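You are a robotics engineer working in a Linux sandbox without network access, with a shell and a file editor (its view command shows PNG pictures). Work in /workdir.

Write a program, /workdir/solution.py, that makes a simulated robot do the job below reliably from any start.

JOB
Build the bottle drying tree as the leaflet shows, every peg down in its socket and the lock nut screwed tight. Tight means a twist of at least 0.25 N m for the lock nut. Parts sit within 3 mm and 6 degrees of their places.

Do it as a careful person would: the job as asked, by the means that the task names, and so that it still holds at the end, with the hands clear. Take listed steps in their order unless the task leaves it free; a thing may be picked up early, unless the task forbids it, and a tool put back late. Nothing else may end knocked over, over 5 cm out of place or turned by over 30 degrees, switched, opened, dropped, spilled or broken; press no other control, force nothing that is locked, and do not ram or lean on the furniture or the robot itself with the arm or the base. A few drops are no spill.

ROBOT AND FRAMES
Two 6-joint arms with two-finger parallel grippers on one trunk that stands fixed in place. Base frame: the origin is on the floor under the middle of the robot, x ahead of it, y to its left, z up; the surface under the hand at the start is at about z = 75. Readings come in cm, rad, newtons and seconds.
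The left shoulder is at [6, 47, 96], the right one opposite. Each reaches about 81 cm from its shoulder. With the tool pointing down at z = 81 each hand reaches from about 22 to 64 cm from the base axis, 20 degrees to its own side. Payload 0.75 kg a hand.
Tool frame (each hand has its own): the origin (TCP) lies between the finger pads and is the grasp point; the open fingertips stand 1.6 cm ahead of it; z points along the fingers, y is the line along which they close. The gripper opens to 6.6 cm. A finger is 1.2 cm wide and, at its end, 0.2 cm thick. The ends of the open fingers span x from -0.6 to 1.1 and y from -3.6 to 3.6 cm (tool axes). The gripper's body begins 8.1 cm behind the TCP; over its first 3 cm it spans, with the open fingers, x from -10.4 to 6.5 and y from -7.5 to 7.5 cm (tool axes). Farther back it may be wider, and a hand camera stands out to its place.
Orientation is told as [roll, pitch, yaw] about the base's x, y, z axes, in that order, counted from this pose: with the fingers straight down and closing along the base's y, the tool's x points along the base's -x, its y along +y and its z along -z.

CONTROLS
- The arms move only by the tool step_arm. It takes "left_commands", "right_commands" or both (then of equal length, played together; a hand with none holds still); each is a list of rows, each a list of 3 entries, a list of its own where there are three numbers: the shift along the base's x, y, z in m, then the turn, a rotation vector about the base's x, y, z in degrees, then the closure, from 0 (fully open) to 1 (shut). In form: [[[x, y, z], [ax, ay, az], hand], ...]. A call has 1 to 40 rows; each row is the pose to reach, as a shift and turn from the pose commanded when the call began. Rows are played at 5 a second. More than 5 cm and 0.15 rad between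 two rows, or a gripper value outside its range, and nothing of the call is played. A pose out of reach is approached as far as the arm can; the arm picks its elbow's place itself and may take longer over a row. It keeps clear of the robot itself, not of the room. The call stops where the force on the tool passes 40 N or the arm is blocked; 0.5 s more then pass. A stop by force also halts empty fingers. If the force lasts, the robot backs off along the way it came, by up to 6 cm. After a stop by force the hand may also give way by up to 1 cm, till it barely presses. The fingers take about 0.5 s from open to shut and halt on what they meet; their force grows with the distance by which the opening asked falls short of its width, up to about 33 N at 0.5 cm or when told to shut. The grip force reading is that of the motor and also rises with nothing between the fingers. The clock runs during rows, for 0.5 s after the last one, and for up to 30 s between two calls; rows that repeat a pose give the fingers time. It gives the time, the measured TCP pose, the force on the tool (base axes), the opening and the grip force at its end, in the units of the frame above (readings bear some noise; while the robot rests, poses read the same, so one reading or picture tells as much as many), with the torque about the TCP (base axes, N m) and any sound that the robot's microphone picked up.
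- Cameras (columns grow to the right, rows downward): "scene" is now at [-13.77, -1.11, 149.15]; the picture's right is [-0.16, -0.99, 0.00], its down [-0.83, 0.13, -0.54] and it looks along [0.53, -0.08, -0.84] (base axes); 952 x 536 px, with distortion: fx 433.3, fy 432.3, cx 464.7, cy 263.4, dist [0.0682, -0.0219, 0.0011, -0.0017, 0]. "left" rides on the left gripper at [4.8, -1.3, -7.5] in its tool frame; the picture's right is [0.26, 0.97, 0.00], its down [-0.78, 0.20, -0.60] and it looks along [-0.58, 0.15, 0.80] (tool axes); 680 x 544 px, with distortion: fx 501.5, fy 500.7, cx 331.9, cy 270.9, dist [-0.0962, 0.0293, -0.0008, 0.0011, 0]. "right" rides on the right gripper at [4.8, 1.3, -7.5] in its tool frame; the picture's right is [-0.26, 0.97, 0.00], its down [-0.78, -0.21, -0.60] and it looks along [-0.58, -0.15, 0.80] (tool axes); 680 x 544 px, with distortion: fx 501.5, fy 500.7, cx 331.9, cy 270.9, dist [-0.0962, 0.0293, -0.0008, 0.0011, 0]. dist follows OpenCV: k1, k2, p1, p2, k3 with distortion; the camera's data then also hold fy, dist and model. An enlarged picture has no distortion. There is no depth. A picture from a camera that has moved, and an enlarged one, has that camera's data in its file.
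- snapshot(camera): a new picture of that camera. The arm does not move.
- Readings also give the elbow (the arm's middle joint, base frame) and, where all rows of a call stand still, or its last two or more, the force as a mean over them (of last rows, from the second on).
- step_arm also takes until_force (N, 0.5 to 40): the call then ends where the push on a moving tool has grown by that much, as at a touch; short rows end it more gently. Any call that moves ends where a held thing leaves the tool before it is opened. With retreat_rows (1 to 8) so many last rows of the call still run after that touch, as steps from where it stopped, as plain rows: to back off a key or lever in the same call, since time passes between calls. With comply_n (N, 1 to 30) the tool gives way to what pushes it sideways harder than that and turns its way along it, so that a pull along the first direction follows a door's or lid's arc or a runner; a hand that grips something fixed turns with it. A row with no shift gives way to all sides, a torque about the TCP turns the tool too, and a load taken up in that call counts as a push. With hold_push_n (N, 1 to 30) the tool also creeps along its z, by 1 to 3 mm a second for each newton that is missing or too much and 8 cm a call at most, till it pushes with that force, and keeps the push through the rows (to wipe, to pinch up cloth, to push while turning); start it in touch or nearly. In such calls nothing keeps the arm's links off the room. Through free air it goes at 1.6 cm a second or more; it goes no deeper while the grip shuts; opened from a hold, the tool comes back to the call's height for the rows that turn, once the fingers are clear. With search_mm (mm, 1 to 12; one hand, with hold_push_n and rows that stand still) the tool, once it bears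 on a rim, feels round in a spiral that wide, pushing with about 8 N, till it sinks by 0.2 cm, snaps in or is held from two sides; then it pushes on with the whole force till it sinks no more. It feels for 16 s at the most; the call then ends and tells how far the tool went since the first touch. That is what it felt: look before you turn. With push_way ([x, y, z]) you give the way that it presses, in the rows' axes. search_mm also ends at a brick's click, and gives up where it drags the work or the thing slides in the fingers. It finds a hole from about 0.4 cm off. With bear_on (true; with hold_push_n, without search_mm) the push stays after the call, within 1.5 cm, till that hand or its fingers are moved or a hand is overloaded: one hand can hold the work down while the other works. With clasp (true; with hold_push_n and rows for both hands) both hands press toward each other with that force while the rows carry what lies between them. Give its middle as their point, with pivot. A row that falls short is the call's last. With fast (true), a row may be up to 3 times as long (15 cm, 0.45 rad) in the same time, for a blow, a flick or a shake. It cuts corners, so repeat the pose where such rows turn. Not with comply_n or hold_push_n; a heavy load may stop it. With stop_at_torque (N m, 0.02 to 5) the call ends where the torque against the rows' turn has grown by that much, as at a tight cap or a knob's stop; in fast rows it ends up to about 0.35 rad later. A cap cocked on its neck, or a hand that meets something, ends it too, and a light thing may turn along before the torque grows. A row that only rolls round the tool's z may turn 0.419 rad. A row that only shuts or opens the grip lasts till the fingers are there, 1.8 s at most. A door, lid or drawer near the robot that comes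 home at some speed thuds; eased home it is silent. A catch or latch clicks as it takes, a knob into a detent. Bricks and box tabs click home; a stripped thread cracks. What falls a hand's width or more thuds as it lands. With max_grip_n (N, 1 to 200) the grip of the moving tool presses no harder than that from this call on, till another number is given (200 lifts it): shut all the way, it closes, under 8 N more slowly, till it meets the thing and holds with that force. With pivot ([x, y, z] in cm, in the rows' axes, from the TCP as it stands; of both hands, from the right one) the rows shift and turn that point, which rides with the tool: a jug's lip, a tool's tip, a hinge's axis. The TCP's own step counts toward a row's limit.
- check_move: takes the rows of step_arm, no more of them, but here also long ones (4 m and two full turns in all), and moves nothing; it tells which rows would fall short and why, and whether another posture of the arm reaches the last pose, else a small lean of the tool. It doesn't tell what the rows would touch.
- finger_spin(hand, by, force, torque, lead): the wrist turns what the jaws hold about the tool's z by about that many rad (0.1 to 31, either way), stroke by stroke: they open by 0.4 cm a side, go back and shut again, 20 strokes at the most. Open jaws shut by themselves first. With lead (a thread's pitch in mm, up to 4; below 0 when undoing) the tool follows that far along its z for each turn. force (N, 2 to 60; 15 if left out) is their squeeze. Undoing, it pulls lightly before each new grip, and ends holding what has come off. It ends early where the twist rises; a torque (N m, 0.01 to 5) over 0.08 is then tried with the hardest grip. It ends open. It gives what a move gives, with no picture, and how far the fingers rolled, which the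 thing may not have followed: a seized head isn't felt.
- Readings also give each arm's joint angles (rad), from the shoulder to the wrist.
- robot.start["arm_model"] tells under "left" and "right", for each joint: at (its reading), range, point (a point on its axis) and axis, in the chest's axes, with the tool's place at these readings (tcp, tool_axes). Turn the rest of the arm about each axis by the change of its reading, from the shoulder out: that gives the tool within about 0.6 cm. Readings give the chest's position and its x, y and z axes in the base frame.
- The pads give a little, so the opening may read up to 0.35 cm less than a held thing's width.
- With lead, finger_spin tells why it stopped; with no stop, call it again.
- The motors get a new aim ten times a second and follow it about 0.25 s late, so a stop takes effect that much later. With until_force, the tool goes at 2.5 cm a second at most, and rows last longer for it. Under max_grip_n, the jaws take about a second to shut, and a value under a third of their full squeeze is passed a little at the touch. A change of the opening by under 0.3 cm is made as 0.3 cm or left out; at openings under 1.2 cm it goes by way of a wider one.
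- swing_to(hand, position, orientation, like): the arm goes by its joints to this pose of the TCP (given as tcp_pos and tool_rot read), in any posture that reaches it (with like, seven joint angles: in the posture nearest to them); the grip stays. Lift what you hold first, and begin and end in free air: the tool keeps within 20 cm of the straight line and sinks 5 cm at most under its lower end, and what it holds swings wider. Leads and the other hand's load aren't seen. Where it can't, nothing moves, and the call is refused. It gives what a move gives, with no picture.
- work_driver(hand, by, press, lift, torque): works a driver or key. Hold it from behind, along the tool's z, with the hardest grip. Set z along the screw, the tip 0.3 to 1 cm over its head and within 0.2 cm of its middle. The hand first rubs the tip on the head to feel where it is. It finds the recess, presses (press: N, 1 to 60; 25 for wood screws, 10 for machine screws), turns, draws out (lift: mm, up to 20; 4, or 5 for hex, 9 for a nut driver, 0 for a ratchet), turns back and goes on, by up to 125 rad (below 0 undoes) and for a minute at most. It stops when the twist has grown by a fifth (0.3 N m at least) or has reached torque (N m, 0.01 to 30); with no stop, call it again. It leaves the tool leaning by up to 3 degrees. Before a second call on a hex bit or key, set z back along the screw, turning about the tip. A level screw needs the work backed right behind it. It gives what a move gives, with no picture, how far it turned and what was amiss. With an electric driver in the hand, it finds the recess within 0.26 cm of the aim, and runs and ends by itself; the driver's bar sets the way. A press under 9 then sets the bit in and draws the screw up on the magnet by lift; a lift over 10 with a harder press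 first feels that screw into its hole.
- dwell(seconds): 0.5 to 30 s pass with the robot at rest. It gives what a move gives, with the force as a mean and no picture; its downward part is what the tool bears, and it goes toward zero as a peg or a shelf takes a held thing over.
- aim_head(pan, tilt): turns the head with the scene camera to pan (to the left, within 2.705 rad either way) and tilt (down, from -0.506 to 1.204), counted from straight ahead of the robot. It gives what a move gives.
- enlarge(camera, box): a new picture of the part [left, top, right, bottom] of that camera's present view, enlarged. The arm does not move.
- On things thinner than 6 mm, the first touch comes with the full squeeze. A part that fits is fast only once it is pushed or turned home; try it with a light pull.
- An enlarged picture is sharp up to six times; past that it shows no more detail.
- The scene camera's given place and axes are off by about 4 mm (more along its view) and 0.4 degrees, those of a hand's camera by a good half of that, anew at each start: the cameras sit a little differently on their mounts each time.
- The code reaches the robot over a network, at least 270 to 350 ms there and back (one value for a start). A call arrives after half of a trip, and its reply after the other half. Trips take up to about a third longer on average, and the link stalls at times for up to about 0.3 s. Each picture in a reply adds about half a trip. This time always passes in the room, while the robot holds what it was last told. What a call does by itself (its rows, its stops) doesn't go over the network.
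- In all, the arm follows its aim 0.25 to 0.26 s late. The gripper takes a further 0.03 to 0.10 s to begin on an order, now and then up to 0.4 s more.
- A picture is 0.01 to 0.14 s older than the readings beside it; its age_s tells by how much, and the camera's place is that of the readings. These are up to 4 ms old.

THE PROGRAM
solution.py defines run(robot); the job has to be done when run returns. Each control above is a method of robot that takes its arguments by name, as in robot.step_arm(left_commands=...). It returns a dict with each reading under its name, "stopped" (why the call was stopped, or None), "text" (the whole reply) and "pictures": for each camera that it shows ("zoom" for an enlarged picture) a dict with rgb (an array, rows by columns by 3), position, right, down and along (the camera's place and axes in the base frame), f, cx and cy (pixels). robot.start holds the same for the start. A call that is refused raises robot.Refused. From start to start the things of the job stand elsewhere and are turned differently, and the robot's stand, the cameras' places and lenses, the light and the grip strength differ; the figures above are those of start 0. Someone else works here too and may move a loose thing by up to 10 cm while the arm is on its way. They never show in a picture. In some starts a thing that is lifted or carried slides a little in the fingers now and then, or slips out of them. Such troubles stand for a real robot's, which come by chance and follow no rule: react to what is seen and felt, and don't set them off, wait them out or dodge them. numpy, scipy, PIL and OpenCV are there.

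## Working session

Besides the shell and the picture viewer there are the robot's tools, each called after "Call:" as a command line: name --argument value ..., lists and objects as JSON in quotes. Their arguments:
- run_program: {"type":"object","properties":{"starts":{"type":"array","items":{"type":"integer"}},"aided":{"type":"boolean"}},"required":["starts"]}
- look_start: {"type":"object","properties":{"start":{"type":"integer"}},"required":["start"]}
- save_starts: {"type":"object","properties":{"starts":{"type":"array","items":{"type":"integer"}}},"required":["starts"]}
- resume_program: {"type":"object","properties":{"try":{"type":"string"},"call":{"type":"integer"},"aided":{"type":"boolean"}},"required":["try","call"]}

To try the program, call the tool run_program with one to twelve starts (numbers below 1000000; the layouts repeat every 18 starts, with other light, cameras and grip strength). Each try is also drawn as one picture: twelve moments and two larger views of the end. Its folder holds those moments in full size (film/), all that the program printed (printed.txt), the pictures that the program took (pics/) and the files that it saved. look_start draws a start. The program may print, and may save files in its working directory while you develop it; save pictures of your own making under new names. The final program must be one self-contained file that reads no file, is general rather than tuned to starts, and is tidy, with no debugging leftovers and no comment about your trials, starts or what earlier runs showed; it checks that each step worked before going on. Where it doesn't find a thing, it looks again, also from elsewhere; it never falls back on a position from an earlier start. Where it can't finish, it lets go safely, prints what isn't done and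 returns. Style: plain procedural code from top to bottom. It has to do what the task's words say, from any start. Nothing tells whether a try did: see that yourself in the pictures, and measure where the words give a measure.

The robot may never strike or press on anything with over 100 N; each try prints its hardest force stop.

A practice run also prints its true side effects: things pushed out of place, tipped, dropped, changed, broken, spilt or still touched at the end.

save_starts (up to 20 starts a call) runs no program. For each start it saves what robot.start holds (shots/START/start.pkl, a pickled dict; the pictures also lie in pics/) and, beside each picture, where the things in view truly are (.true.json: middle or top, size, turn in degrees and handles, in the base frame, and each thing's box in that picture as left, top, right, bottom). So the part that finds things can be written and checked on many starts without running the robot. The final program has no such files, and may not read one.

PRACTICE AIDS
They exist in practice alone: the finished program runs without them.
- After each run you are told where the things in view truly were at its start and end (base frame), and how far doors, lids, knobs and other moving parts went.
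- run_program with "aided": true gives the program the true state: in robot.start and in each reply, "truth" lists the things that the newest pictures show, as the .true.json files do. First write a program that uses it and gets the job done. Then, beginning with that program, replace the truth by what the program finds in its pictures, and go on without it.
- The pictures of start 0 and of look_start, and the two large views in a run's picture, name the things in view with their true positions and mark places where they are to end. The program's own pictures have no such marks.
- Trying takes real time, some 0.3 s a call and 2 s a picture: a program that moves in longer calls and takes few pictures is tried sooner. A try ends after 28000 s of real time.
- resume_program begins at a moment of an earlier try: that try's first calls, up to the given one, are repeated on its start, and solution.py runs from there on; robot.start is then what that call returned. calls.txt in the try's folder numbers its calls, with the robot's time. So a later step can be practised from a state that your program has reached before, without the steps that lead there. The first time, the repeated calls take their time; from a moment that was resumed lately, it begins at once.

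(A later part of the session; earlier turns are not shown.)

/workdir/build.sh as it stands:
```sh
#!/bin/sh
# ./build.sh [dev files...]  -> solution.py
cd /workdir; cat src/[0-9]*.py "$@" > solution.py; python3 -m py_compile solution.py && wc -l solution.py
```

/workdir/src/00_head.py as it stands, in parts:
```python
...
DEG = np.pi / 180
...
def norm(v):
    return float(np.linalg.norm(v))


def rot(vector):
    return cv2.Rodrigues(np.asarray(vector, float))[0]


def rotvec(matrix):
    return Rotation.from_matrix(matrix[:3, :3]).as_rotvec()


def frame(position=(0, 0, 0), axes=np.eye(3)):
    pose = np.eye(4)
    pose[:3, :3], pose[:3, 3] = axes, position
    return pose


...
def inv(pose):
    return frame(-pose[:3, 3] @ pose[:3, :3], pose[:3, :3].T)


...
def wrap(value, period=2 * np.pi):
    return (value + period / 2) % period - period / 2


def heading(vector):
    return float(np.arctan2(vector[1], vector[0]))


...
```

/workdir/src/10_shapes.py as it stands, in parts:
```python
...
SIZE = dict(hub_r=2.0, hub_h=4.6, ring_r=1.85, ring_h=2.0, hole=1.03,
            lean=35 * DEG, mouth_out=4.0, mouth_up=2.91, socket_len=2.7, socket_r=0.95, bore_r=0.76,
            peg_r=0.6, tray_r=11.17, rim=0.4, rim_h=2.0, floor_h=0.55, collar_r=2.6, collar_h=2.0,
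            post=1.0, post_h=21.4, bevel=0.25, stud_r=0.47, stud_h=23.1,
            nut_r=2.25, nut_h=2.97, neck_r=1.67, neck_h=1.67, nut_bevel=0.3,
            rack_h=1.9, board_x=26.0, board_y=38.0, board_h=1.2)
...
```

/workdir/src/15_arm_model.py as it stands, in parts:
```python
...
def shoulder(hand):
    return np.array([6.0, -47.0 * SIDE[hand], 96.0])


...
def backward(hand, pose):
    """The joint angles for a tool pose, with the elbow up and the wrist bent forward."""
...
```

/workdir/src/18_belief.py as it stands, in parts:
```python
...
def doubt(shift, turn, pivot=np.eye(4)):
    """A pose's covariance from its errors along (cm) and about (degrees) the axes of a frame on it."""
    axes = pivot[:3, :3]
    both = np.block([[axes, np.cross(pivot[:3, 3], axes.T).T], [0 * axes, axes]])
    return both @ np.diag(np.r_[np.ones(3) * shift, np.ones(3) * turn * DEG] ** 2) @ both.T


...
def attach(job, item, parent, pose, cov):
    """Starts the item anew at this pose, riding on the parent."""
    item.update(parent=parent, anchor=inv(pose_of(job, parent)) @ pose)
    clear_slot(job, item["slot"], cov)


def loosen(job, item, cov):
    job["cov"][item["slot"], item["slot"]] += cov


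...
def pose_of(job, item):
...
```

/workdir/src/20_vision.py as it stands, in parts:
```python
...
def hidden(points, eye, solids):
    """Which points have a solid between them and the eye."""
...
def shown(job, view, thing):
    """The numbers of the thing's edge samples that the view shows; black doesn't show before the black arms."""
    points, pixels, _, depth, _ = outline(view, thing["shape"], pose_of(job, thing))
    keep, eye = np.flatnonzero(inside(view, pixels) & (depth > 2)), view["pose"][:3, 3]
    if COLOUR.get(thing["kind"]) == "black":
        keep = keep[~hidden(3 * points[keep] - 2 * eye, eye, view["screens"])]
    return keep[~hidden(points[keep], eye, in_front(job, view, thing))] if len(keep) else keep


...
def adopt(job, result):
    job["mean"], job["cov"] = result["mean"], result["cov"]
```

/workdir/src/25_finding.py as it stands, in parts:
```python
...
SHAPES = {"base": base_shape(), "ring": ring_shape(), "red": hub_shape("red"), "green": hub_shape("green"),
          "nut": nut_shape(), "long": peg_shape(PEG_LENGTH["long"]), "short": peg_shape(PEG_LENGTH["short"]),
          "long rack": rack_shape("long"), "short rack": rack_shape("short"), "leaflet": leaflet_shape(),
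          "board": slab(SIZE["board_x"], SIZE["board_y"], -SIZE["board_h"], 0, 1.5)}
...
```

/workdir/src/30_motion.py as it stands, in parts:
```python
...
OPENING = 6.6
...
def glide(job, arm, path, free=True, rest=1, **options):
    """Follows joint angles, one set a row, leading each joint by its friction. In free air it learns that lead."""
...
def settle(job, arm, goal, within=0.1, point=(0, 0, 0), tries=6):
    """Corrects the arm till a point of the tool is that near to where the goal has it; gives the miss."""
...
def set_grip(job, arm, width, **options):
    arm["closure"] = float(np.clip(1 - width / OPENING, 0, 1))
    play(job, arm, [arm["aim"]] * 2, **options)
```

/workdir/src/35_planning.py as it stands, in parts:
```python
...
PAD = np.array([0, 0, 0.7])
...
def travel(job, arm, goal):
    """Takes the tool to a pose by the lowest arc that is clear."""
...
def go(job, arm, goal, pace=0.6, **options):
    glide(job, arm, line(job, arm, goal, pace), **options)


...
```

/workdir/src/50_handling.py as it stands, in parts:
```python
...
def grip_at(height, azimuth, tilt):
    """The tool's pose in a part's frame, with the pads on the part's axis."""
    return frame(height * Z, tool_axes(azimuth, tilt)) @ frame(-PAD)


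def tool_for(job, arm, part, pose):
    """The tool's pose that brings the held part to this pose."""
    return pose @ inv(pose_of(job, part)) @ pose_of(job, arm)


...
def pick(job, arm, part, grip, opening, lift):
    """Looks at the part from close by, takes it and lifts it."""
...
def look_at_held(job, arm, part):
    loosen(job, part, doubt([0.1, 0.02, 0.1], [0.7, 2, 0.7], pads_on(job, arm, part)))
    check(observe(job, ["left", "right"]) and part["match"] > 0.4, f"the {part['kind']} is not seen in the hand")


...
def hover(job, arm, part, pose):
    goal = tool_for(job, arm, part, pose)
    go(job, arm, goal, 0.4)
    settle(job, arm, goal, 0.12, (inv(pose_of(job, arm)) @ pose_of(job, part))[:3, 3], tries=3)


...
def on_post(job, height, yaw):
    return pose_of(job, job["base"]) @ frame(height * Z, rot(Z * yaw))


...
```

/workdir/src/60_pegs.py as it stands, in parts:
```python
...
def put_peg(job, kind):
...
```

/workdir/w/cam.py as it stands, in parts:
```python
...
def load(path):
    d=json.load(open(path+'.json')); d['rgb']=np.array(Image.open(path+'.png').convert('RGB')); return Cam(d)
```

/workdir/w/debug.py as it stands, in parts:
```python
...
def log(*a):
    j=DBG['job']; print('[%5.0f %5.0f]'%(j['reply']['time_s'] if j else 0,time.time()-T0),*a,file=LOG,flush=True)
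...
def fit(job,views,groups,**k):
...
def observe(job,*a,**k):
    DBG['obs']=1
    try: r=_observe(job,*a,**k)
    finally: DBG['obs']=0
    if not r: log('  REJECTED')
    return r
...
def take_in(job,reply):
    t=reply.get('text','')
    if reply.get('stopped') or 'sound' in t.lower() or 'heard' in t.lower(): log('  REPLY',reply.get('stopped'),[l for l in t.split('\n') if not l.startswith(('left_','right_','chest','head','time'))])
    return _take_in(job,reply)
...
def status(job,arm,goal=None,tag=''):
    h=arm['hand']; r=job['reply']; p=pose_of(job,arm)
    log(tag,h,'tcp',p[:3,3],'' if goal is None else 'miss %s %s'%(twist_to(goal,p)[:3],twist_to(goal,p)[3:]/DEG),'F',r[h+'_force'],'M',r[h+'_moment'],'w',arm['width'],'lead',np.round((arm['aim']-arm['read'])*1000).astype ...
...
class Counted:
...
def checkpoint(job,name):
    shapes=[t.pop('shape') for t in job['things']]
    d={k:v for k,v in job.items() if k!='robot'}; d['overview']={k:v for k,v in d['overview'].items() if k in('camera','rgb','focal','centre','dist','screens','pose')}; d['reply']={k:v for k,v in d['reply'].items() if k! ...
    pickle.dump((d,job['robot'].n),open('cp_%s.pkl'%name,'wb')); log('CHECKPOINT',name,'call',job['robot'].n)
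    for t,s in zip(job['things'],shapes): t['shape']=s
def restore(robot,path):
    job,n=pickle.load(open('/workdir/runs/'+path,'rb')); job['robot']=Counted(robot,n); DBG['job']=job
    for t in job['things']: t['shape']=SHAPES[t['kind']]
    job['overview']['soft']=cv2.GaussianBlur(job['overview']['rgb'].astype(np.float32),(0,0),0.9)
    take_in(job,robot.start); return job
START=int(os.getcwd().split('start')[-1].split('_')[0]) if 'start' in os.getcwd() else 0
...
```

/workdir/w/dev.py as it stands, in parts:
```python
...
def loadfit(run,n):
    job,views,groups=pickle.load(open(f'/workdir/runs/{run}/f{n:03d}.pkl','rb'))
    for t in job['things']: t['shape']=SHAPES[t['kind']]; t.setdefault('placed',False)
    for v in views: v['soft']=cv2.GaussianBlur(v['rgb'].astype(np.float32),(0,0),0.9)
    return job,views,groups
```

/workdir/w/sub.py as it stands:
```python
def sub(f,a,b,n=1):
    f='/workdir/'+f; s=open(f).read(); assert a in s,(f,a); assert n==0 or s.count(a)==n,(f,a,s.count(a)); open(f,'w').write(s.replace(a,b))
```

View /workdir/w/a.png

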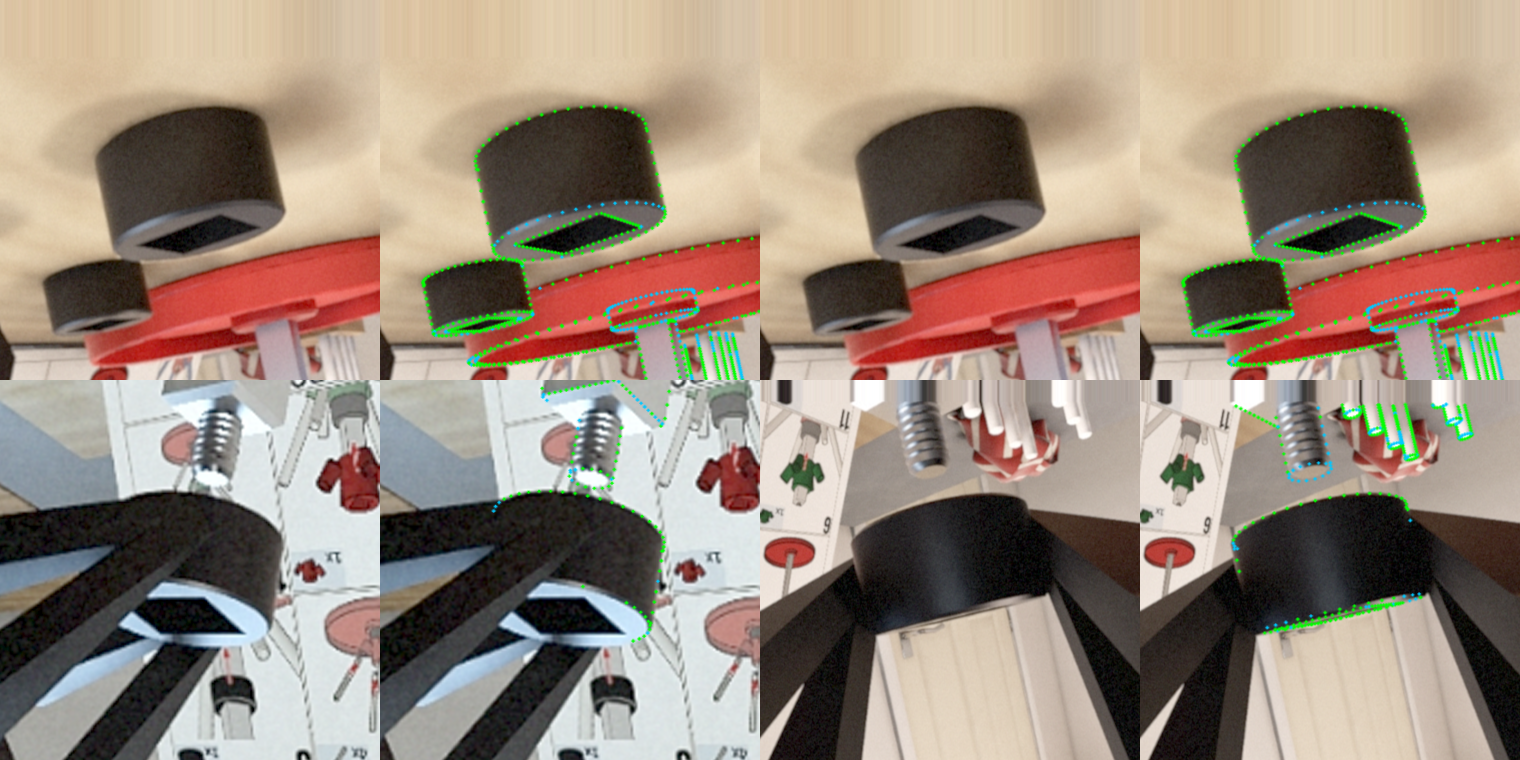

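View /workdir/start0/pics/000_scene.png

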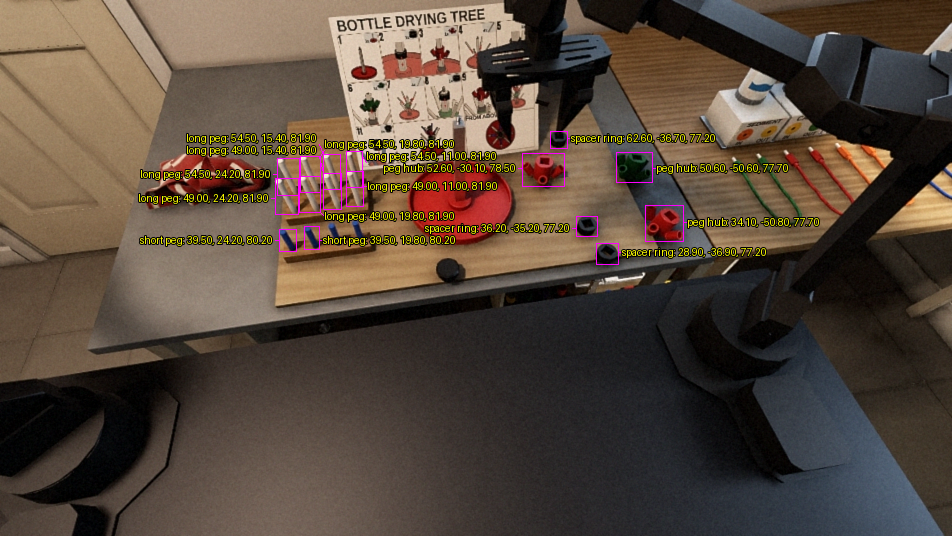

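```bash
cd /workdir && ls runs/013_start1 runs/013_start1/film | head -80; cut -c1-230 runs/013_start2/log.txt | tail -32
```

```text
runs/013_start1:
calls.txt
cp_hub1.pkl
cp_stack.pkl
f001.pkl
f002.pkl
f003.pkl
f004.pkl
f005.pkl
f006.pkl
f007.pkl
f008.pkl
f009.pkl
f010.pkl
f011.pkl
f012.pkl
f013.pkl
f014.pkl
f015.pkl
f016.pkl
f017.pkl
f018.pkl
f019.pkl
f020.pkl
f021.pkl
f022.pkl
f023.pkl
f024.pkl
f025.pkl
f026.pkl
f027.pkl
film
film.png
log.txt
motion.txt
pics
printed.txt
solution.py

runs/013_start1/film:
00_0s.png
01_22s.png
02_53s.png
03_71s.png
04_94s.png
05_122s.png
06_154s.png
07_184s.png
08_221s.png
09_275s.png
10_352s.png
11_399s.png
[   26    45] fit 2 surprise 1.9 cam 0.21,0.27 | base 0.82/3033 d0.13,0.1 ring 0.94/247 d0.14,0.1 ring 0.98/175 d0.13,0.1 ring 0.90/306 d0.13,0.0
[   31    49] travel right tcp [ 46.6  -24.8  100.96] miss [ 0.14  0.02 -0.03] [-0.07 -0.14  0.  ] F [13.3, 6.5, -0.1] M [0.03, -0.32, -0.08] w 6.59 lead [ -2 -41   3   5  -1  -2] --++--
[   31    52] fit 3 surprise 2.9 cam 0.06,0.24 | base 0.84/3054 long 0.82/189 long 0.83/179 long 0.70/171 long 0.79/181 long 0.85/172 long 0.76/165 ring 0.98/286 d0.11,0.4 nut 0.89/526
[   37    57] travel right tcp [ 28.05 -56.03 107.99] miss [ 0.05 -0.03 -0.01] [ 0.01 -0.08 -0.09] F [10.6, -3.2, 2.3] M [-0.02, -0.35, 0.02] w 6.59 lead [ -2 -24   2  -2   4   4] --+-++
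[   44    64] travel left tcp [ 42.39   6.49 104.75] miss [ 0.18 -0.13  0.09] [-0.13 -0.13  0.31] F [-15.2, 17.5, -10.2] M [-0.19, -0.33, 0.0] w 6.59 lead [  3 -14   1   0  -8  -3] ++---+
[   44    67] fit 4 surprise 5.5 cam 0.78,3.71 | base 0.85/2893 d0.12,0.1 long 0.98/267 d0.14,0.1 long 0.99/256 d0.14,0.1 ring 0.93/169 d0.11,0.0 red 0.90/292
[   48    70] travel left tcp [ 48.82  15.15 101.2 ] miss [0.13 0.02 0.11] [-0.11 -0.23 -0.14] F [18.1, -11.0, 4.9] M [0.27, 0.26, -0.12] w 6.59 lead [  0 -46   5   2  -7   3] --++--
[   48    72] fit 5 surprise 6.9 cam 0.22,0.29 | base 0.80/3002 d0.19,0.0 long 0.77/193 d0.28,0.1 ring 0.90/184 d0.14,0.2 ring 0.88/204 d0.14,0.1 ring 0.95/222 d0.15,0.2 red 0.72/178 d0.14,0.2 green 0.78/426 d0.44,0.2
[   53    77] travel left tcp [ 35.37  -0.74 101.07] miss [-0.07  0.08 -0.02] [ 0.15  0.28 -0.25] F [-9.0, 20.5, -7.4] M [-0.34, -0.06, -0.15] w 6.59 lead [  4 -10 -10  -7  -1   5] ++--++
[   53    80] fit 6 surprise 1.0 cam 0.06,0.05 | base 0.87/3093 long 0.84/176 long 0.97/163 ring 0.97/269
[   53    81] PLAN ring [ 51.96 -29.72  76.25] az 76 tilt 55 az on post 69 fall 3.5 0.5s
[   57    84] travel left tcp [ 46.95   3.56 105.75] miss [-0.16  0.03 -0.25] [0.17 0.4  0.07] F [7.0, -7.4, -0.2] M [0.36, 0.19, 0.01] w 6.59 lead [ -2 -47  -4  -1 -10  -2] --++--
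[   58    85] set_grip right tcp [ 27.85 -56.14 107.95]  F [5.2, -1.4, -0.1] M [0.02, -0.11, 0.03] w 6.59 lead [  1 -16  -5  -1   2   4] --+-++
[   66    93] travel right tcp [ 50.73 -34.56  81.41] miss [-0.02  0.11  0.11] [-0.09 -0.08 -0.03] F [-6.7, -0.2, 5.5] M [0.18, 0.1, 0.24] w 6.59 lead [  0   2 -14   4   7  -3] ++-+--
[   66    97] fit 7 surprise 5.4 cam 0.16,0.45 | base 0.85/2319 d0.13,0.1 long 0.84/172 ring 0.88/446 d0.20,0.4 ring 0.81/815 d0.26,0.6 ring 0.92/455 d0.18,0.2
[   69   100] go right tcp [ 51.61 -32.35  79.71] miss [0.01 0.01 0.07] [ 0.32 -0.16  0.21] F [-10.9, -1.5, 6.0] M [0.19, 0.11, 0.25] w 6.59 lead [  2  -2 -12   3  -2   4] ++-+--
[   69   100] settle 0.07 right tcp [ 51.61 -32.35  79.71] miss [0.01 0.01 0.07] [ 0.32 -0.16  0.21] F [-10.9, -1.5, 6.0] M [0.19, 0.11, 0.25] w 6.59 lead [  2  -2 -12   3  -2   4] ++-+--
[   71   103] go right tcp [ 52.09 -30.31  78.23] miss [0.03 0.05 0.03] [0.12 0.02 0.4 ] F [-10.8, -0.9, 8.3] M [0.21, 0.02, 0.26] w 6.59 lead [ 2 -4 -5  9 -6 -2] ++-+--
[   71   103] settle 0.06 right tcp [ 52.09 -30.31  78.23] miss [0.03 0.05 0.03] [0.12 0.02 0.4 ] F [-10.8, -0.9, 8.3] M [0.21, 0.02, 0.26] w 6.59 lead [ 2 -4 -5  9 -6 -2] ++-+--
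[   73   109] set_grip right tcp [ 52.23 -30.3   78.21]  F [-6.8, -0.5, 6.6] M [0.04, -0.05, -0.09] w 3.61 lead [ 1 -5 -3  7 -1 -4] ++-+--
[   75   113] go right tcp [ 52.19 -30.31  81.19] miss [-0.04 -0.01 -0.02] [-0.    0.19  0.12] F [12.9, 0.4, -9.4] M [-0.22, -0.13, -0.26] w 3.61 lead [  1 -48   5   4   4  -1] +-+-++
[   80   119] travel right tcp [ 57.39  -5.77 102.46] miss [ 0.11 -0.01 -0.09] [-0.08 -0.1  -0.24] F [-17.5, -11.6, -2.5] M [0.0, 0.07, 0.04] w 3.61 lead [  2  -8 -10   3  -5   1] ++---+
[   80   124] fit 8 surprise 4.3 cam 0.16,0.13 0.15,0.16 | base 0.75/1400 d0.12,0.1 long 0.81/158 d0.12,0.1 ring 0.95/252 d0.12,0.1 ring 0.98/246 d0.12,0.0 red 0.55/361 d0.12,0.0 green 0.80/612 d0.12,0.1 ring 0.87/1168 d0.09,1.3
[   83   127] go right tcp [ 57.35  -5.59 101.79] miss [-0.05 -0.03 -0.  ] [ 0.05 -0.21 -0.23] F [-16.6, -9.1, -2.0] M [0.21, -0.19, -0.22] w 3.61 lead [  1  -1 -22   0  12   6] ++--++
[   83   127] settle 0.05 right tcp [ 57.35  -5.59 101.79] miss [-0.05 -0.03 -0.  ] [ 0.05 -0.21 -0.23] F [-16.6, -9.1, -2.0] M [0.21, -0.19, -0.22] w 3.61 lead [  1  -1 -22   0  12   6] ++--++
[   85   130] go right tcp [ 57.36  -5.48 100.  ] miss [-0.03  0.08 -0.19] [-0.03  0.18 -0.02] F [1.8, 1.2, 5.9] M [-0.19, 0.21, 0.18] w 3.61 lead [-3 -6  1  7 -5 -3] -+++--
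[   89   135] settle 0.09 right tcp [ 57.48  -5.54 100.23] miss [0.08 0.02 0.04] [0.12 0.08 0.06] F [-17.9, -10.1, -0.6] M [-0.14, 0.14, 0.15] w 3.61 lead [-1 -9 -9  6 -9 -3] -+-+--
[   94   144]   work_in 0.1 [-0.03  0.08 -0.08] [10.2, 6.9, -0.1]
[   98   154]   work_in 0.2 [-0.04  0.08 -0.07] [10.7, 4.9, -0.5]
[  103   165]   work_in 0.32 [ 0.01  0.13 -0.05] [18.4, 10.2, 3.0]
[  108   177]   work_in 0.45 [ 0.01  0.17 -0.04] [19.3, 9.8, 2.8]
[  108   177] TROUBLE the ring does not go over the post
```

```bash
cd /workdir && export OMP_NUM_THREADS=1 && cat w/sub.py && python3 - <<'E'
exec(open('w/sub.py').read())
sub('src/20_vision.py','''        keep = keep[~hidden(3 * points[keep] - 2 * eye, eye, view["screens"])]
''','''        inner = np.linalg.norm(thing["shape"]["edges"][keep, :2], axis=1) < 1.5
        keep = keep[inner & (thing["shape"]["edges"][keep, 6] == 0) | ~hidden(3 * points[keep] - 2 * eye, eye, view["screens"])]
''')
E
R=500 W=3 python3 w/zf.py 013_start2:8:ring
```

```text
def sub(f,a,b,n=1):
    f='/workdir/'+f; s=open(f).read(); assert a in s,(f,a); assert n==0 or s.count(a)==n,(f,a,s.count(a)); open(f,'w').write(s.replace(a,b))
013_start2:8:ring [ 57.51  -5.28 100.61] yaw -1.7 tilt [-1.03 -0.71] match 0.87 base [57.54 -5.24 76.34] yaw -0.9
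```

View /workdir/w/a.png

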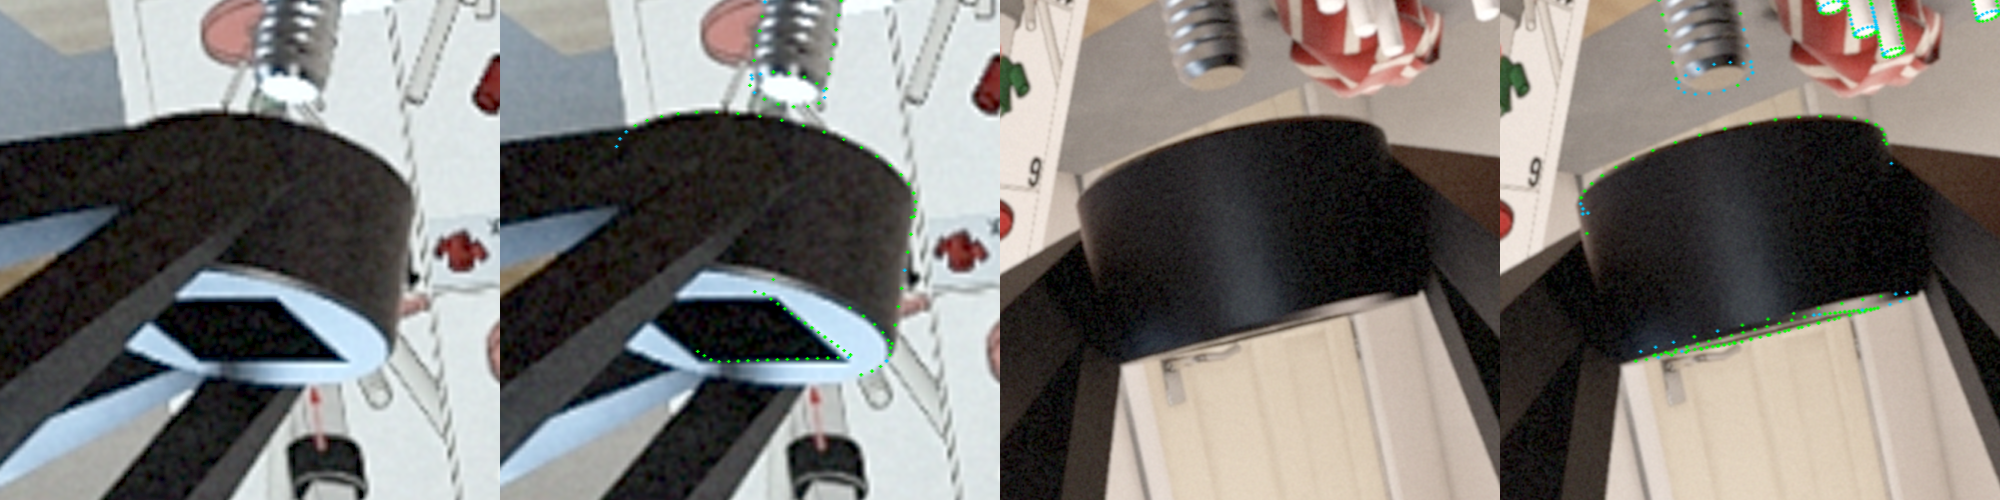

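```bash
cd /workdir && ls runs/013_start2 runs/013_start2/film runs/013_start2/pics | head -70; tail -12 runs/013_start2/calls.txt | cut -c1-200; python3 -c "
from PIL import Image; im=Image.open('runs/013_start2/film.png'); print(im.size)"
```

```text
runs/013_start2:
calls.txt
f001.pkl
f002.pkl
f003.pkl
f004.pkl
f005.pkl
f006.pkl
f007.pkl
f008.pkl
film
film.png
log.txt
motion.txt
pics
printed.txt
solution.py

runs/013_start2/film:
00_0s.png
01_5s.png
02_22s.png
03_31s.png
04_37s.png
05_53s.png
06_58s.png
07_71s.png
08_80s.png
09_86s.png
10_103s.png
11_108s.png

runs/013_start2/pics:
000_left.json
000_left.png
000_right.json
000_right.png
000_scene.json
000_scene.png
005_scene.json
005_scene.png
006_zoom.json
006_zoom.png
007_zoom.json
007_zoom.png
008_zoom.json
008_zoom.png
011_right.json
011_right.png
013_right.json
013_right.png
016_right.json
016_right.png
021_left.json
021_left.png
023_left.json
023_left.png
026_left.json
026_left.png
032_right.json
032_right.png
040_left.json
040_left.png
041_right.json
041_right.png
29 79.9 s step_arm
30 80.3 s snapshot
31 80.8 s snapshot
32 83.0 s step_arm
33 84.9 s step_arm
34 86.2 s step_arm
35 87.4 s step_arm
36 88.7 s step_arm
37 93.5 s step_arm
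38 98.1 s step_arm
39 102.8 s step_arm
40 107.5 s step_arm
(1280, 1000)
```

View /workdir/runs/013_start2/film.png

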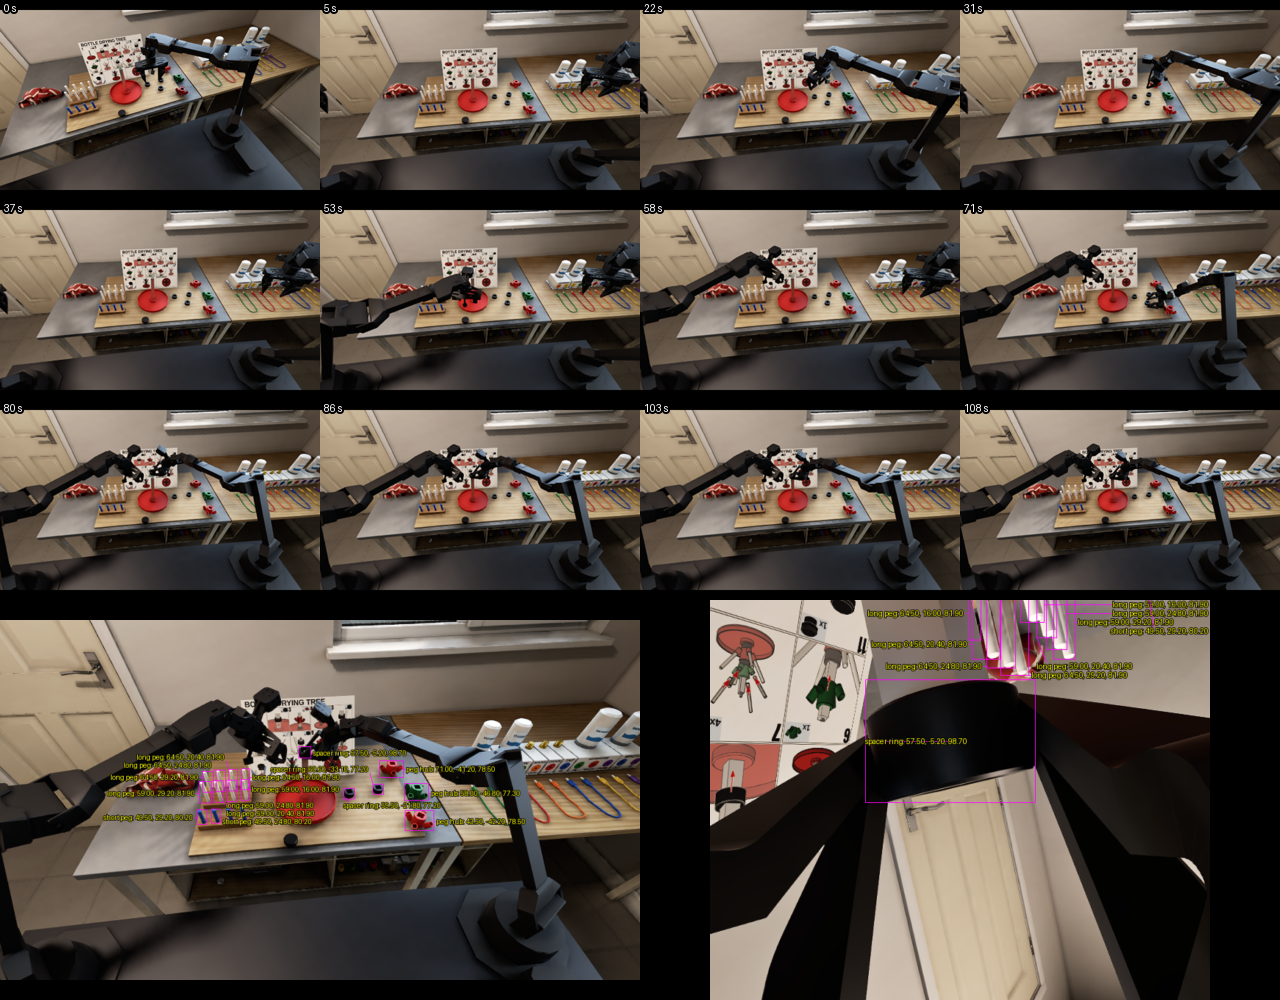

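```bash
cd /workdir && export OMP_NUM_THREADS=1 && cat > w/t.py <<'E'
exec(open('w/dev.py').read())
job,views,groups=loadfit('013_start2',8); adopt(job,fit(job,views,groups)); arm=job['arms']['right']; ring=[t for t in job['things'] if t['parent'] is arm][0]
M=np.loadtxt('runs/013_start2/motion.txt')
for r in M[-10:]:
    arm['read']=r[9:15]; P=inv(pose_of(job,job['base']))@pose_of(job,ring)
    arm['read']=r[3:9]; A=inv(pose_of(job,job['base']))@pose_of(job,ring)
    print(r[0],P[:3,3],rotvec(P)/DEG,'aim',A[:3,3],rotvec(A)/DEG,r[21:27])
E
python3 w/t.py; cat runs/013_start2/printed.txt | tail -5
```

```text
79.9 [-0.   -0.09 24.27] [ 0.83 -0.94 -0.82] aim [ 0.08  0.1  25.28] [ 1.61 -1.84 -0.94] [-17.5  -11.6   -2.5    0.     0.07   0.04]
83.0 [-0.04 -0.03 23.6 ] [ 0.04 -0.26 -0.35] aim [-0.04  0.21 24.52] [ 0.6  -0.7   0.02] [-16.6   -9.1   -2.     0.21  -0.19  -0.22]
84.9 [-0.04  0.07 21.82] [-0.05  0.13 -0.14] aim [ 0.13 -0.03 22.29] [ 0.47 -0.21 -0.47] [ 1.8   1.2   5.9  -0.19  0.21  0.18]
86.2 [-0.17  0.01 22.04] [ 0.11  0.22 -0.07] aim [-0.31 -0.19 25.58] [ 1.75 -2.28  0.11] [18.3  10.9  -2.1   0.15 -0.07 -0.19]
87.4 [-0.06 -0.07 21.89] [-0.38  0.05  0.04] aim [ 0.17  0.01 23.  ] [ 0.5  -0.88  0.15] [-19.8  -11.2   -2.5    0.13  -0.13  -0.17]
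88.7 [ 0.08  0.02 22.04] [ 0.1   0.03 -0.06] aim [ 0.42  0.07 23.18] [ 1.02 -1.2  -0.46] [-17.9  -10.1   -0.6   -0.14   0.14   0.15]
93.5 [-0.04  0.08 21.33] [ 0.67 -0.66 -0.23] aim [ 0.15 -0.19 23.83] [ 1.85 -2.82 -0.6 ] [10.2   6.9  -0.1   0.06  0.11  0.12]
98.1 [-0.05  0.07 21.33] [ 0.43 -1.06 -0.03] aim [-0.07  0.07 23.83] [ 1.86 -2.82 -0.31] [10.7   4.9  -0.5   0.12  0.05  0.04]
102.8 [ 0.01  0.12 21.36] [ 0.87 -0.94 -0.47] aim [-0.07  0.07 23.83] [ 1.86 -2.82 -0.31] [18.4  10.2   3.   -0.15  0.24  0.25]
107.5 [ 0.01  0.17 21.37] [ 0.76 -0.94 -0.22] aim [-0.07  0.07 23.83] [ 1.86 -2.82 -0.31] [19.3   9.8   2.8  -0.15  0.24  0.32]
the ring does not go over the post
```

```bash
cd /workdir && cat > w/e8.py <<'E'
def rel(job,part):
    P=inv(pose_of(job,job['base']))@pose_of(job,part); return np.r_[P[:3,3],np.array([*P[:2,2],wrap(heading(P[:3,0]),np.pi/2)])/DEG]
def exp_peck(robot):
    job,views,groups=pickle.load(open('/workdir/runs/013_start2/f008.pkl','rb'))
    for t in job['things']: t['shape']=SHAPES[t['kind']]
    job['robot']=Counted(robot,31); DBG['job']=job; take_in(job,robot.start)
    arm=job['arms']['right']; part=[t for t in job['things'] if t['parent'] is arm][0]
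    yaw=np.round(heading((inv(pose_of(job,job['base']))@pose_of(job,part))[:3,0])/(np.pi/2))*np.pi/2
    rng=np.random.default_rng(1); H=SIZE['post_h']
    for rnd in range(6):
        look_at_held(job,arm,part); log('HELD',rel(job,part))
        hover(job,arm,part,on_post(job,SIZE['stud_h']+0.3,yaw))
        for i in range(10):
            off=np.r_[rng.normal(size=2)*0.08,0]; dy=rng.normal()*2*DEG
            q=lambda h: backward('right',tool_for(job,arm,part,on_post(job,h,yaw)@frame(off,rot(Z*dy))))
            glide(job,arm,[q(H+0.5),q(H+0.9),q(H+0.9),q(H+0.65),q(H+0.5)],free=True); a=rel(job,part)
            glide(job,arm,[q(H+h) for h in (0.2,-0.1,-0.4,-0.7,-1.0)],free=False)
            log('PECK',off[:2],'%.1f'%(dy/DEG),a,rel(job,part))
        go(job,arm,tool_for(job,arm,part,on_post(job,SIZE['stud_h']+1.2,yaw)),free=False)
def exp_pegs(robot):
    job=restore(robot,'013_start1/cp_hub1.pkl')
    for i in range(3): put_peg(job,'long'); checkpoint(job,'peg%d'%i)
def exp_nut(robot):
    job=restore(robot,'013_start1/cp_stack.pkl'); arm=job['arms']['right']; base=job['base']
    nut=[t for t in job['things'] if t['kind']=='nut'][0]; P=pose_of(job,nut); log('nut',P[:3,3])
    mid=heading(pose_of(job,base)[:3,3]-shoulder('right'))-heading(pose_of(job,base)[:3,0]); tilt=40*DEG
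    grip=grip_at(2.3,heading(P[:3,3]-shoulder('right'))-heading(P[:3,0]),tilt)
    pick(job,arm,nut,grip,OPENING,4)
    az=heading((inv(pose_of(job,nut))@pose_of(job,arm))[:3,2]); yaw=mid+45*DEG-az; S=SIZE['stud_h']
    travel(job,arm,tool_for(job,arm,nut,on_post(job,S+1.5,yaw)))
    look_at_held(job,arm,nut); hover(job,arm,nut,on_post(job,S+0.4,yaw)); look_at_held(job,arm,nut); hover(job,arm,nut,on_post(job,S+0.3,yaw))
    checkpoint(job,'nut_over')
    go(job,arm,tool_for(job,arm,nut,on_post(job,S-0.9,yaw)),0.2,free=False); log('NUT down',rel(job,nut)); look_at_held(job,arm,nut); log('NUT seen',rel(job,nut))
    h=rel(job,nut)[2]
    glide(job,arm,[backward('right',tool_for(job,arm,nut,on_post(job,h-0.5,yaw-a*DEG))) for a in np.linspace(0,90,19)],free=False)
    log('NUT turned',rel(job,nut)); look_at_held(job,arm,nut); log('NUT seen',rel(job,nut)); h=rel(job,nut)[2]
    set_grip(job,arm,5.8); attach(job,nut,base,on_post(job,h,0),doubt([0.05,0.05,0.2],[2,2,0.1]))
    for n in range(12):
        tool=lambda a,dz=0: on_post(job,h+dz,0)@grip_at(2.3,mid+a*DEG,tilt)
        glide(job,arm,[backward('right',tool(a)) for a in np.linspace(-45,45,16)])
        loosen(job,nut,doubt([0.03,0.03,0.2],[1.5,1.5,0.1])); loosen(job,base,doubt([0.1,0.1,0.01],[0.05,0.05,2])); observe(job,['left','right']); h=rel(job,nut)[2]
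        log('NUT',n,rel(job,nut),'tray',pose_of(job,base)[:3,3],'%.1f'%(heading(pose_of(job,base)[:3,0])/DEG))
        settle(job,arm,tool(45),0.15,PAD,tries=2); set_grip(job,arm,0)
        glide(job,arm,[backward('right',tool(a,-0.3)) for a in np.linspace(45,-45,19)],free=False); status(job,arm,tool(-45),'stroke')
        set_grip(job,arm,5.8)
        checkpoint(job,'nut%d'%n)
def run(robot):
    try: (exp_peck if START==2 else exp_pegs if robot.start['time_s']<250 else exp_nut)(robot)
    except Trouble as e: log('TROUBLE',e); print(e)
E
./build.sh w/debug.py w/e8.py; grep CHECKPOINT runs/013_start1/log.txt
```

```text
1536 solution.py
[  173   281] CHECKPOINT hub1 call 70
[  375   599] CHECKPOINT stack call 163
```

Call:
resume_program --try "013_start2" --call 31

```text
start 2: the program ran to its end; ended at 374 s after 148 calls; force stops 0; side effects: bt spacer1 is still touched; picture: runs/014_start2/film.png
truly, at the start (base frame, cm): spacer ring middle [52.2, -29.7, 77.2], turned 97.0 degrees; peg hub middle [71.0, -41.2, 78.5], turned -6.0 degrees; long peg middle [59.0, 29.2, 81.9], turned -90.0 degrees; long peg middle [59.0, 24.8, 81.9], turned -90.0 degrees; long peg middle [59.0, 20.4, 81.9], turned -90.0 degrees; long peg middle [59.0, 16.0, 81.9], turned -90.0 degrees; spacer ring middle [59.5, -21.8, 77.2], turned 98.0 degrees; peg hub middle [58.0, -46.8, 77.3], turned -5.0 degrees; long peg middle [64.5, 29.2, 81.9], turned -90.0 degrees; long peg middle [64.5, 24.8, 81.9], turned -90.0 degrees; long peg middle [64.5, 20.4, 81.9], turned -90.0 degrees; long peg middle [64.5, 16.0, 81.9], turned -90.0 degrees; spacer ring middle [60.6, -33.1, 77.2], turned -1.0 degrees; peg hub middle [43.5, -42.2, 78.5], turned 48.0 degrees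; short peg middle [49.5, 29.2, 80.2], turned -90.0 degrees; short peg middle [49.5, 24.8, 80.2], turned -90.0 degrees
truly, at the end (base frame, cm): spacer ring middle [57.5, -5.2, 101.2], turned 82.0 degrees; peg hub middle [71.0, -41.2, 78.5], turned -6.0 degrees; long peg middle [59.0, 29.2, 81.9], turned -90.0 degrees; long peg middle [59.0, 24.8, 81.9], turned -90.0 degrees; long peg middle [59.0, 20.4, 81.9], turned -90.0 degrees; long peg middle [59.0, 16.0, 81.9], turned -90.0 degrees; spacer ring middle [59.5, -21.8, 77.2], turned 98.0 degrees; peg hub middle [58.0, -46.8, 77.3], turned -5.0 degrees; long peg middle [64.5, 29.2, 81.9], turned -90.0 degrees; long peg middle [64.5, 24.8, 81.9], turned -90.0 degrees; long peg middle [64.5, 20.4, 81.9], turned -90.0 degrees; long peg middle [64.5, 16.0, 81.9], turned -90.0 degrees; spacer ring middle [60.6, -33.1, 77.2], turned -1.0 degrees; peg hub middle [43.5, -42.2, 78.5], turned 48.0 degrees; short peg middle [49.5, 29.2, 80.2], turned -90.0 degrees; short peg middle [49.5, 24.8, 80.2], turned -90.0 degrees
```

Call:
resume_program --try "013_start1" --call 70

```text
start 1: the program ran to its end; ended at 175 s after 1 calls; force stops 0; side effects: none; picture: runs/015_start1/film.png
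truly, at the start (base frame, cm): spacer ring middle [31.1, -12.2, 77.2], turned -19.0 degrees; peg hub middle [54.0, -24.8, 78.5], turned -90.0 degrees; long peg middle [49.0, 29.2, 81.9], turned -90.0 degrees; long peg middle [49.0, 24.8, 81.9], turned -90.0 degrees; long peg middle [49.0, 20.4, 81.9], turned -90.0 degrees; long peg middle [49.0, 16.0, 81.9], turned -90.0 degrees; spacer ring middle [45.5, -25.6, 77.2], turned -110.0 degrees; peg hub middle [52.8, -40.6, 78.5], turned -134.0 degrees; long peg middle [54.5, 29.2, 81.9], turned -90.0 degrees; long peg middle [54.5, 24.8, 81.9], turned -90.0 degrees; long peg middle [54.5, 20.4, 81.9], turned -90.0 degrees; long peg middle [54.5, 16.0, 81.9], turned -90.0 degrees; spacer ring middle [30.2, -31.5, 77.2], turned 123.0 degrees; peg hub middle [36.7, -42.2, 78.5], turned 93.0 degrees; short peg middle [39.5, 29.2, 80.2], turned -90.0 degrees; short peg middle [39.5, 24.8, 80.2], turned -90.0 degrees
truly, at the end (base frame, cm): spacer ring middle [31.1, -12.2, 77.2], turned -19.0 degrees; peg hub middle [47.5, -5.1, 82.5], turned -2.0 degrees; long peg middle [49.0, 29.2, 81.9], turned -90.0 degrees; long peg middle [49.0, 24.8, 81.9], turned -90.0 degrees; long peg middle [49.0, 20.4, 81.9], turned -90.0 degrees; long peg middle [49.0, 16.0, 81.9], turned -90.0 degrees; spacer ring middle [47.4, -5.1, 79.2], turned -2.0 degrees; peg hub middle [52.8, -40.6, 78.5], turned -134.0 degrees; long peg middle [54.5, 29.2, 81.9], turned -90.0 degrees; long peg middle [54.5, 24.8, 81.9], turned -90.0 degrees; long peg middle [54.5, 20.4, 81.9], turned -90.0 degrees; long peg middle [54.5, 16.0, 81.9], turned -90.0 degrees; spacer ring middle [30.2, -31.5, 77.2], turned 123.0 degrees; peg hub middle [36.7,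 -42.2, 78.5], turned 93.0 degrees; short peg middle [39.5, 29.2, 80.2], turned -90.0 degrees; short peg middle [39.5, 24.8, 80.2], turned -90.0 degrees
there is no clear way for the right arm
```

Call:
resume_program --try "013_start1" --call 163

```text
start 1: the program ran to its end; ended at 375 s after 1 calls; force stops 1, the hardest at 42 N; side effects: none; picture: runs/016_start1/film.png
truly, at the start (base frame, cm): spacer ring middle [31.1, -12.2, 77.2], turned -19.0 degrees; peg hub middle [54.0, -24.8, 78.5], turned -90.0 degrees; long peg middle [49.0, 29.2, 81.9], turned -90.0 degrees; long peg middle [49.0, 24.8, 81.9], turned -90.0 degrees; long peg middle [49.0, 20.4, 81.9], turned -90.0 degrees; long peg middle [49.0, 16.0, 81.9], turned -90.0 degrees; spacer ring middle [45.5, -25.6, 77.2], turned -110.0 degrees; peg hub middle [52.8, -40.6, 78.5], turned -134.0 degrees; long peg middle [54.5, 29.2, 81.9], turned -90.0 degrees; long peg middle [54.5, 24.8, 81.9], turned -90.0 degrees; long peg middle [54.5, 20.4, 81.9], turned -90.0 degrees; long peg middle [54.5, 16.0, 81.9], turned -90.0 degrees; spacer ring middle [30.2, -31.5, 77.2], turned 123.0 degrees; peg hub middle [36.7, -42.2, 78.5], turned 93.0 degrees; short peg middle [39.5, 29.2, 80.2], turned -90.0 degrees; short peg middle [39.5, 24.8, 80.2], turned -90.0 degrees
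truly, at the end (base frame, cm): spacer ring middle [47.4, -5.2, 85.8], turned -92.0 degrees; peg hub middle [47.5, -5.1, 82.5], turned -2.0 degrees; long peg middle [49.0, 29.2, 81.9], turned -90.0 degrees; long peg middle [49.0, 24.8, 81.9], turned -90.0 degrees; long peg middle [49.0, 20.4, 81.9], turned -90.0 degrees; long peg middle [49.0, 16.0, 81.9], turned -90.0 degrees; spacer ring middle [47.4, -5.1, 79.2], turned -2.0 degrees; peg hub middle [47.4, -5.1, 89.1], turned -1.0 degrees; long peg middle [54.5, 29.2, 81.9], turned -90.0 degrees; long peg middle [54.5, 24.8, 81.9], turned -90.0 degrees; long peg middle [54.5, 20.4, 81.9], turned -90.0 degrees; long peg middle [54.5, 16.0, 81.9], turned -90.0 degrees; spacer ring middle [30.2, -31.5, 77.2], turned 123.0 degrees; peg hub middle [36.7, -42.2, 78.5], turned 93.0 degrees; short peg middle [39.5, 29.2, 80.2], turned -90.0 degrees; short peg middle [39.5, 24.8, 80.2], turned -90.0 degrees
there is no clear way for the right arm
```

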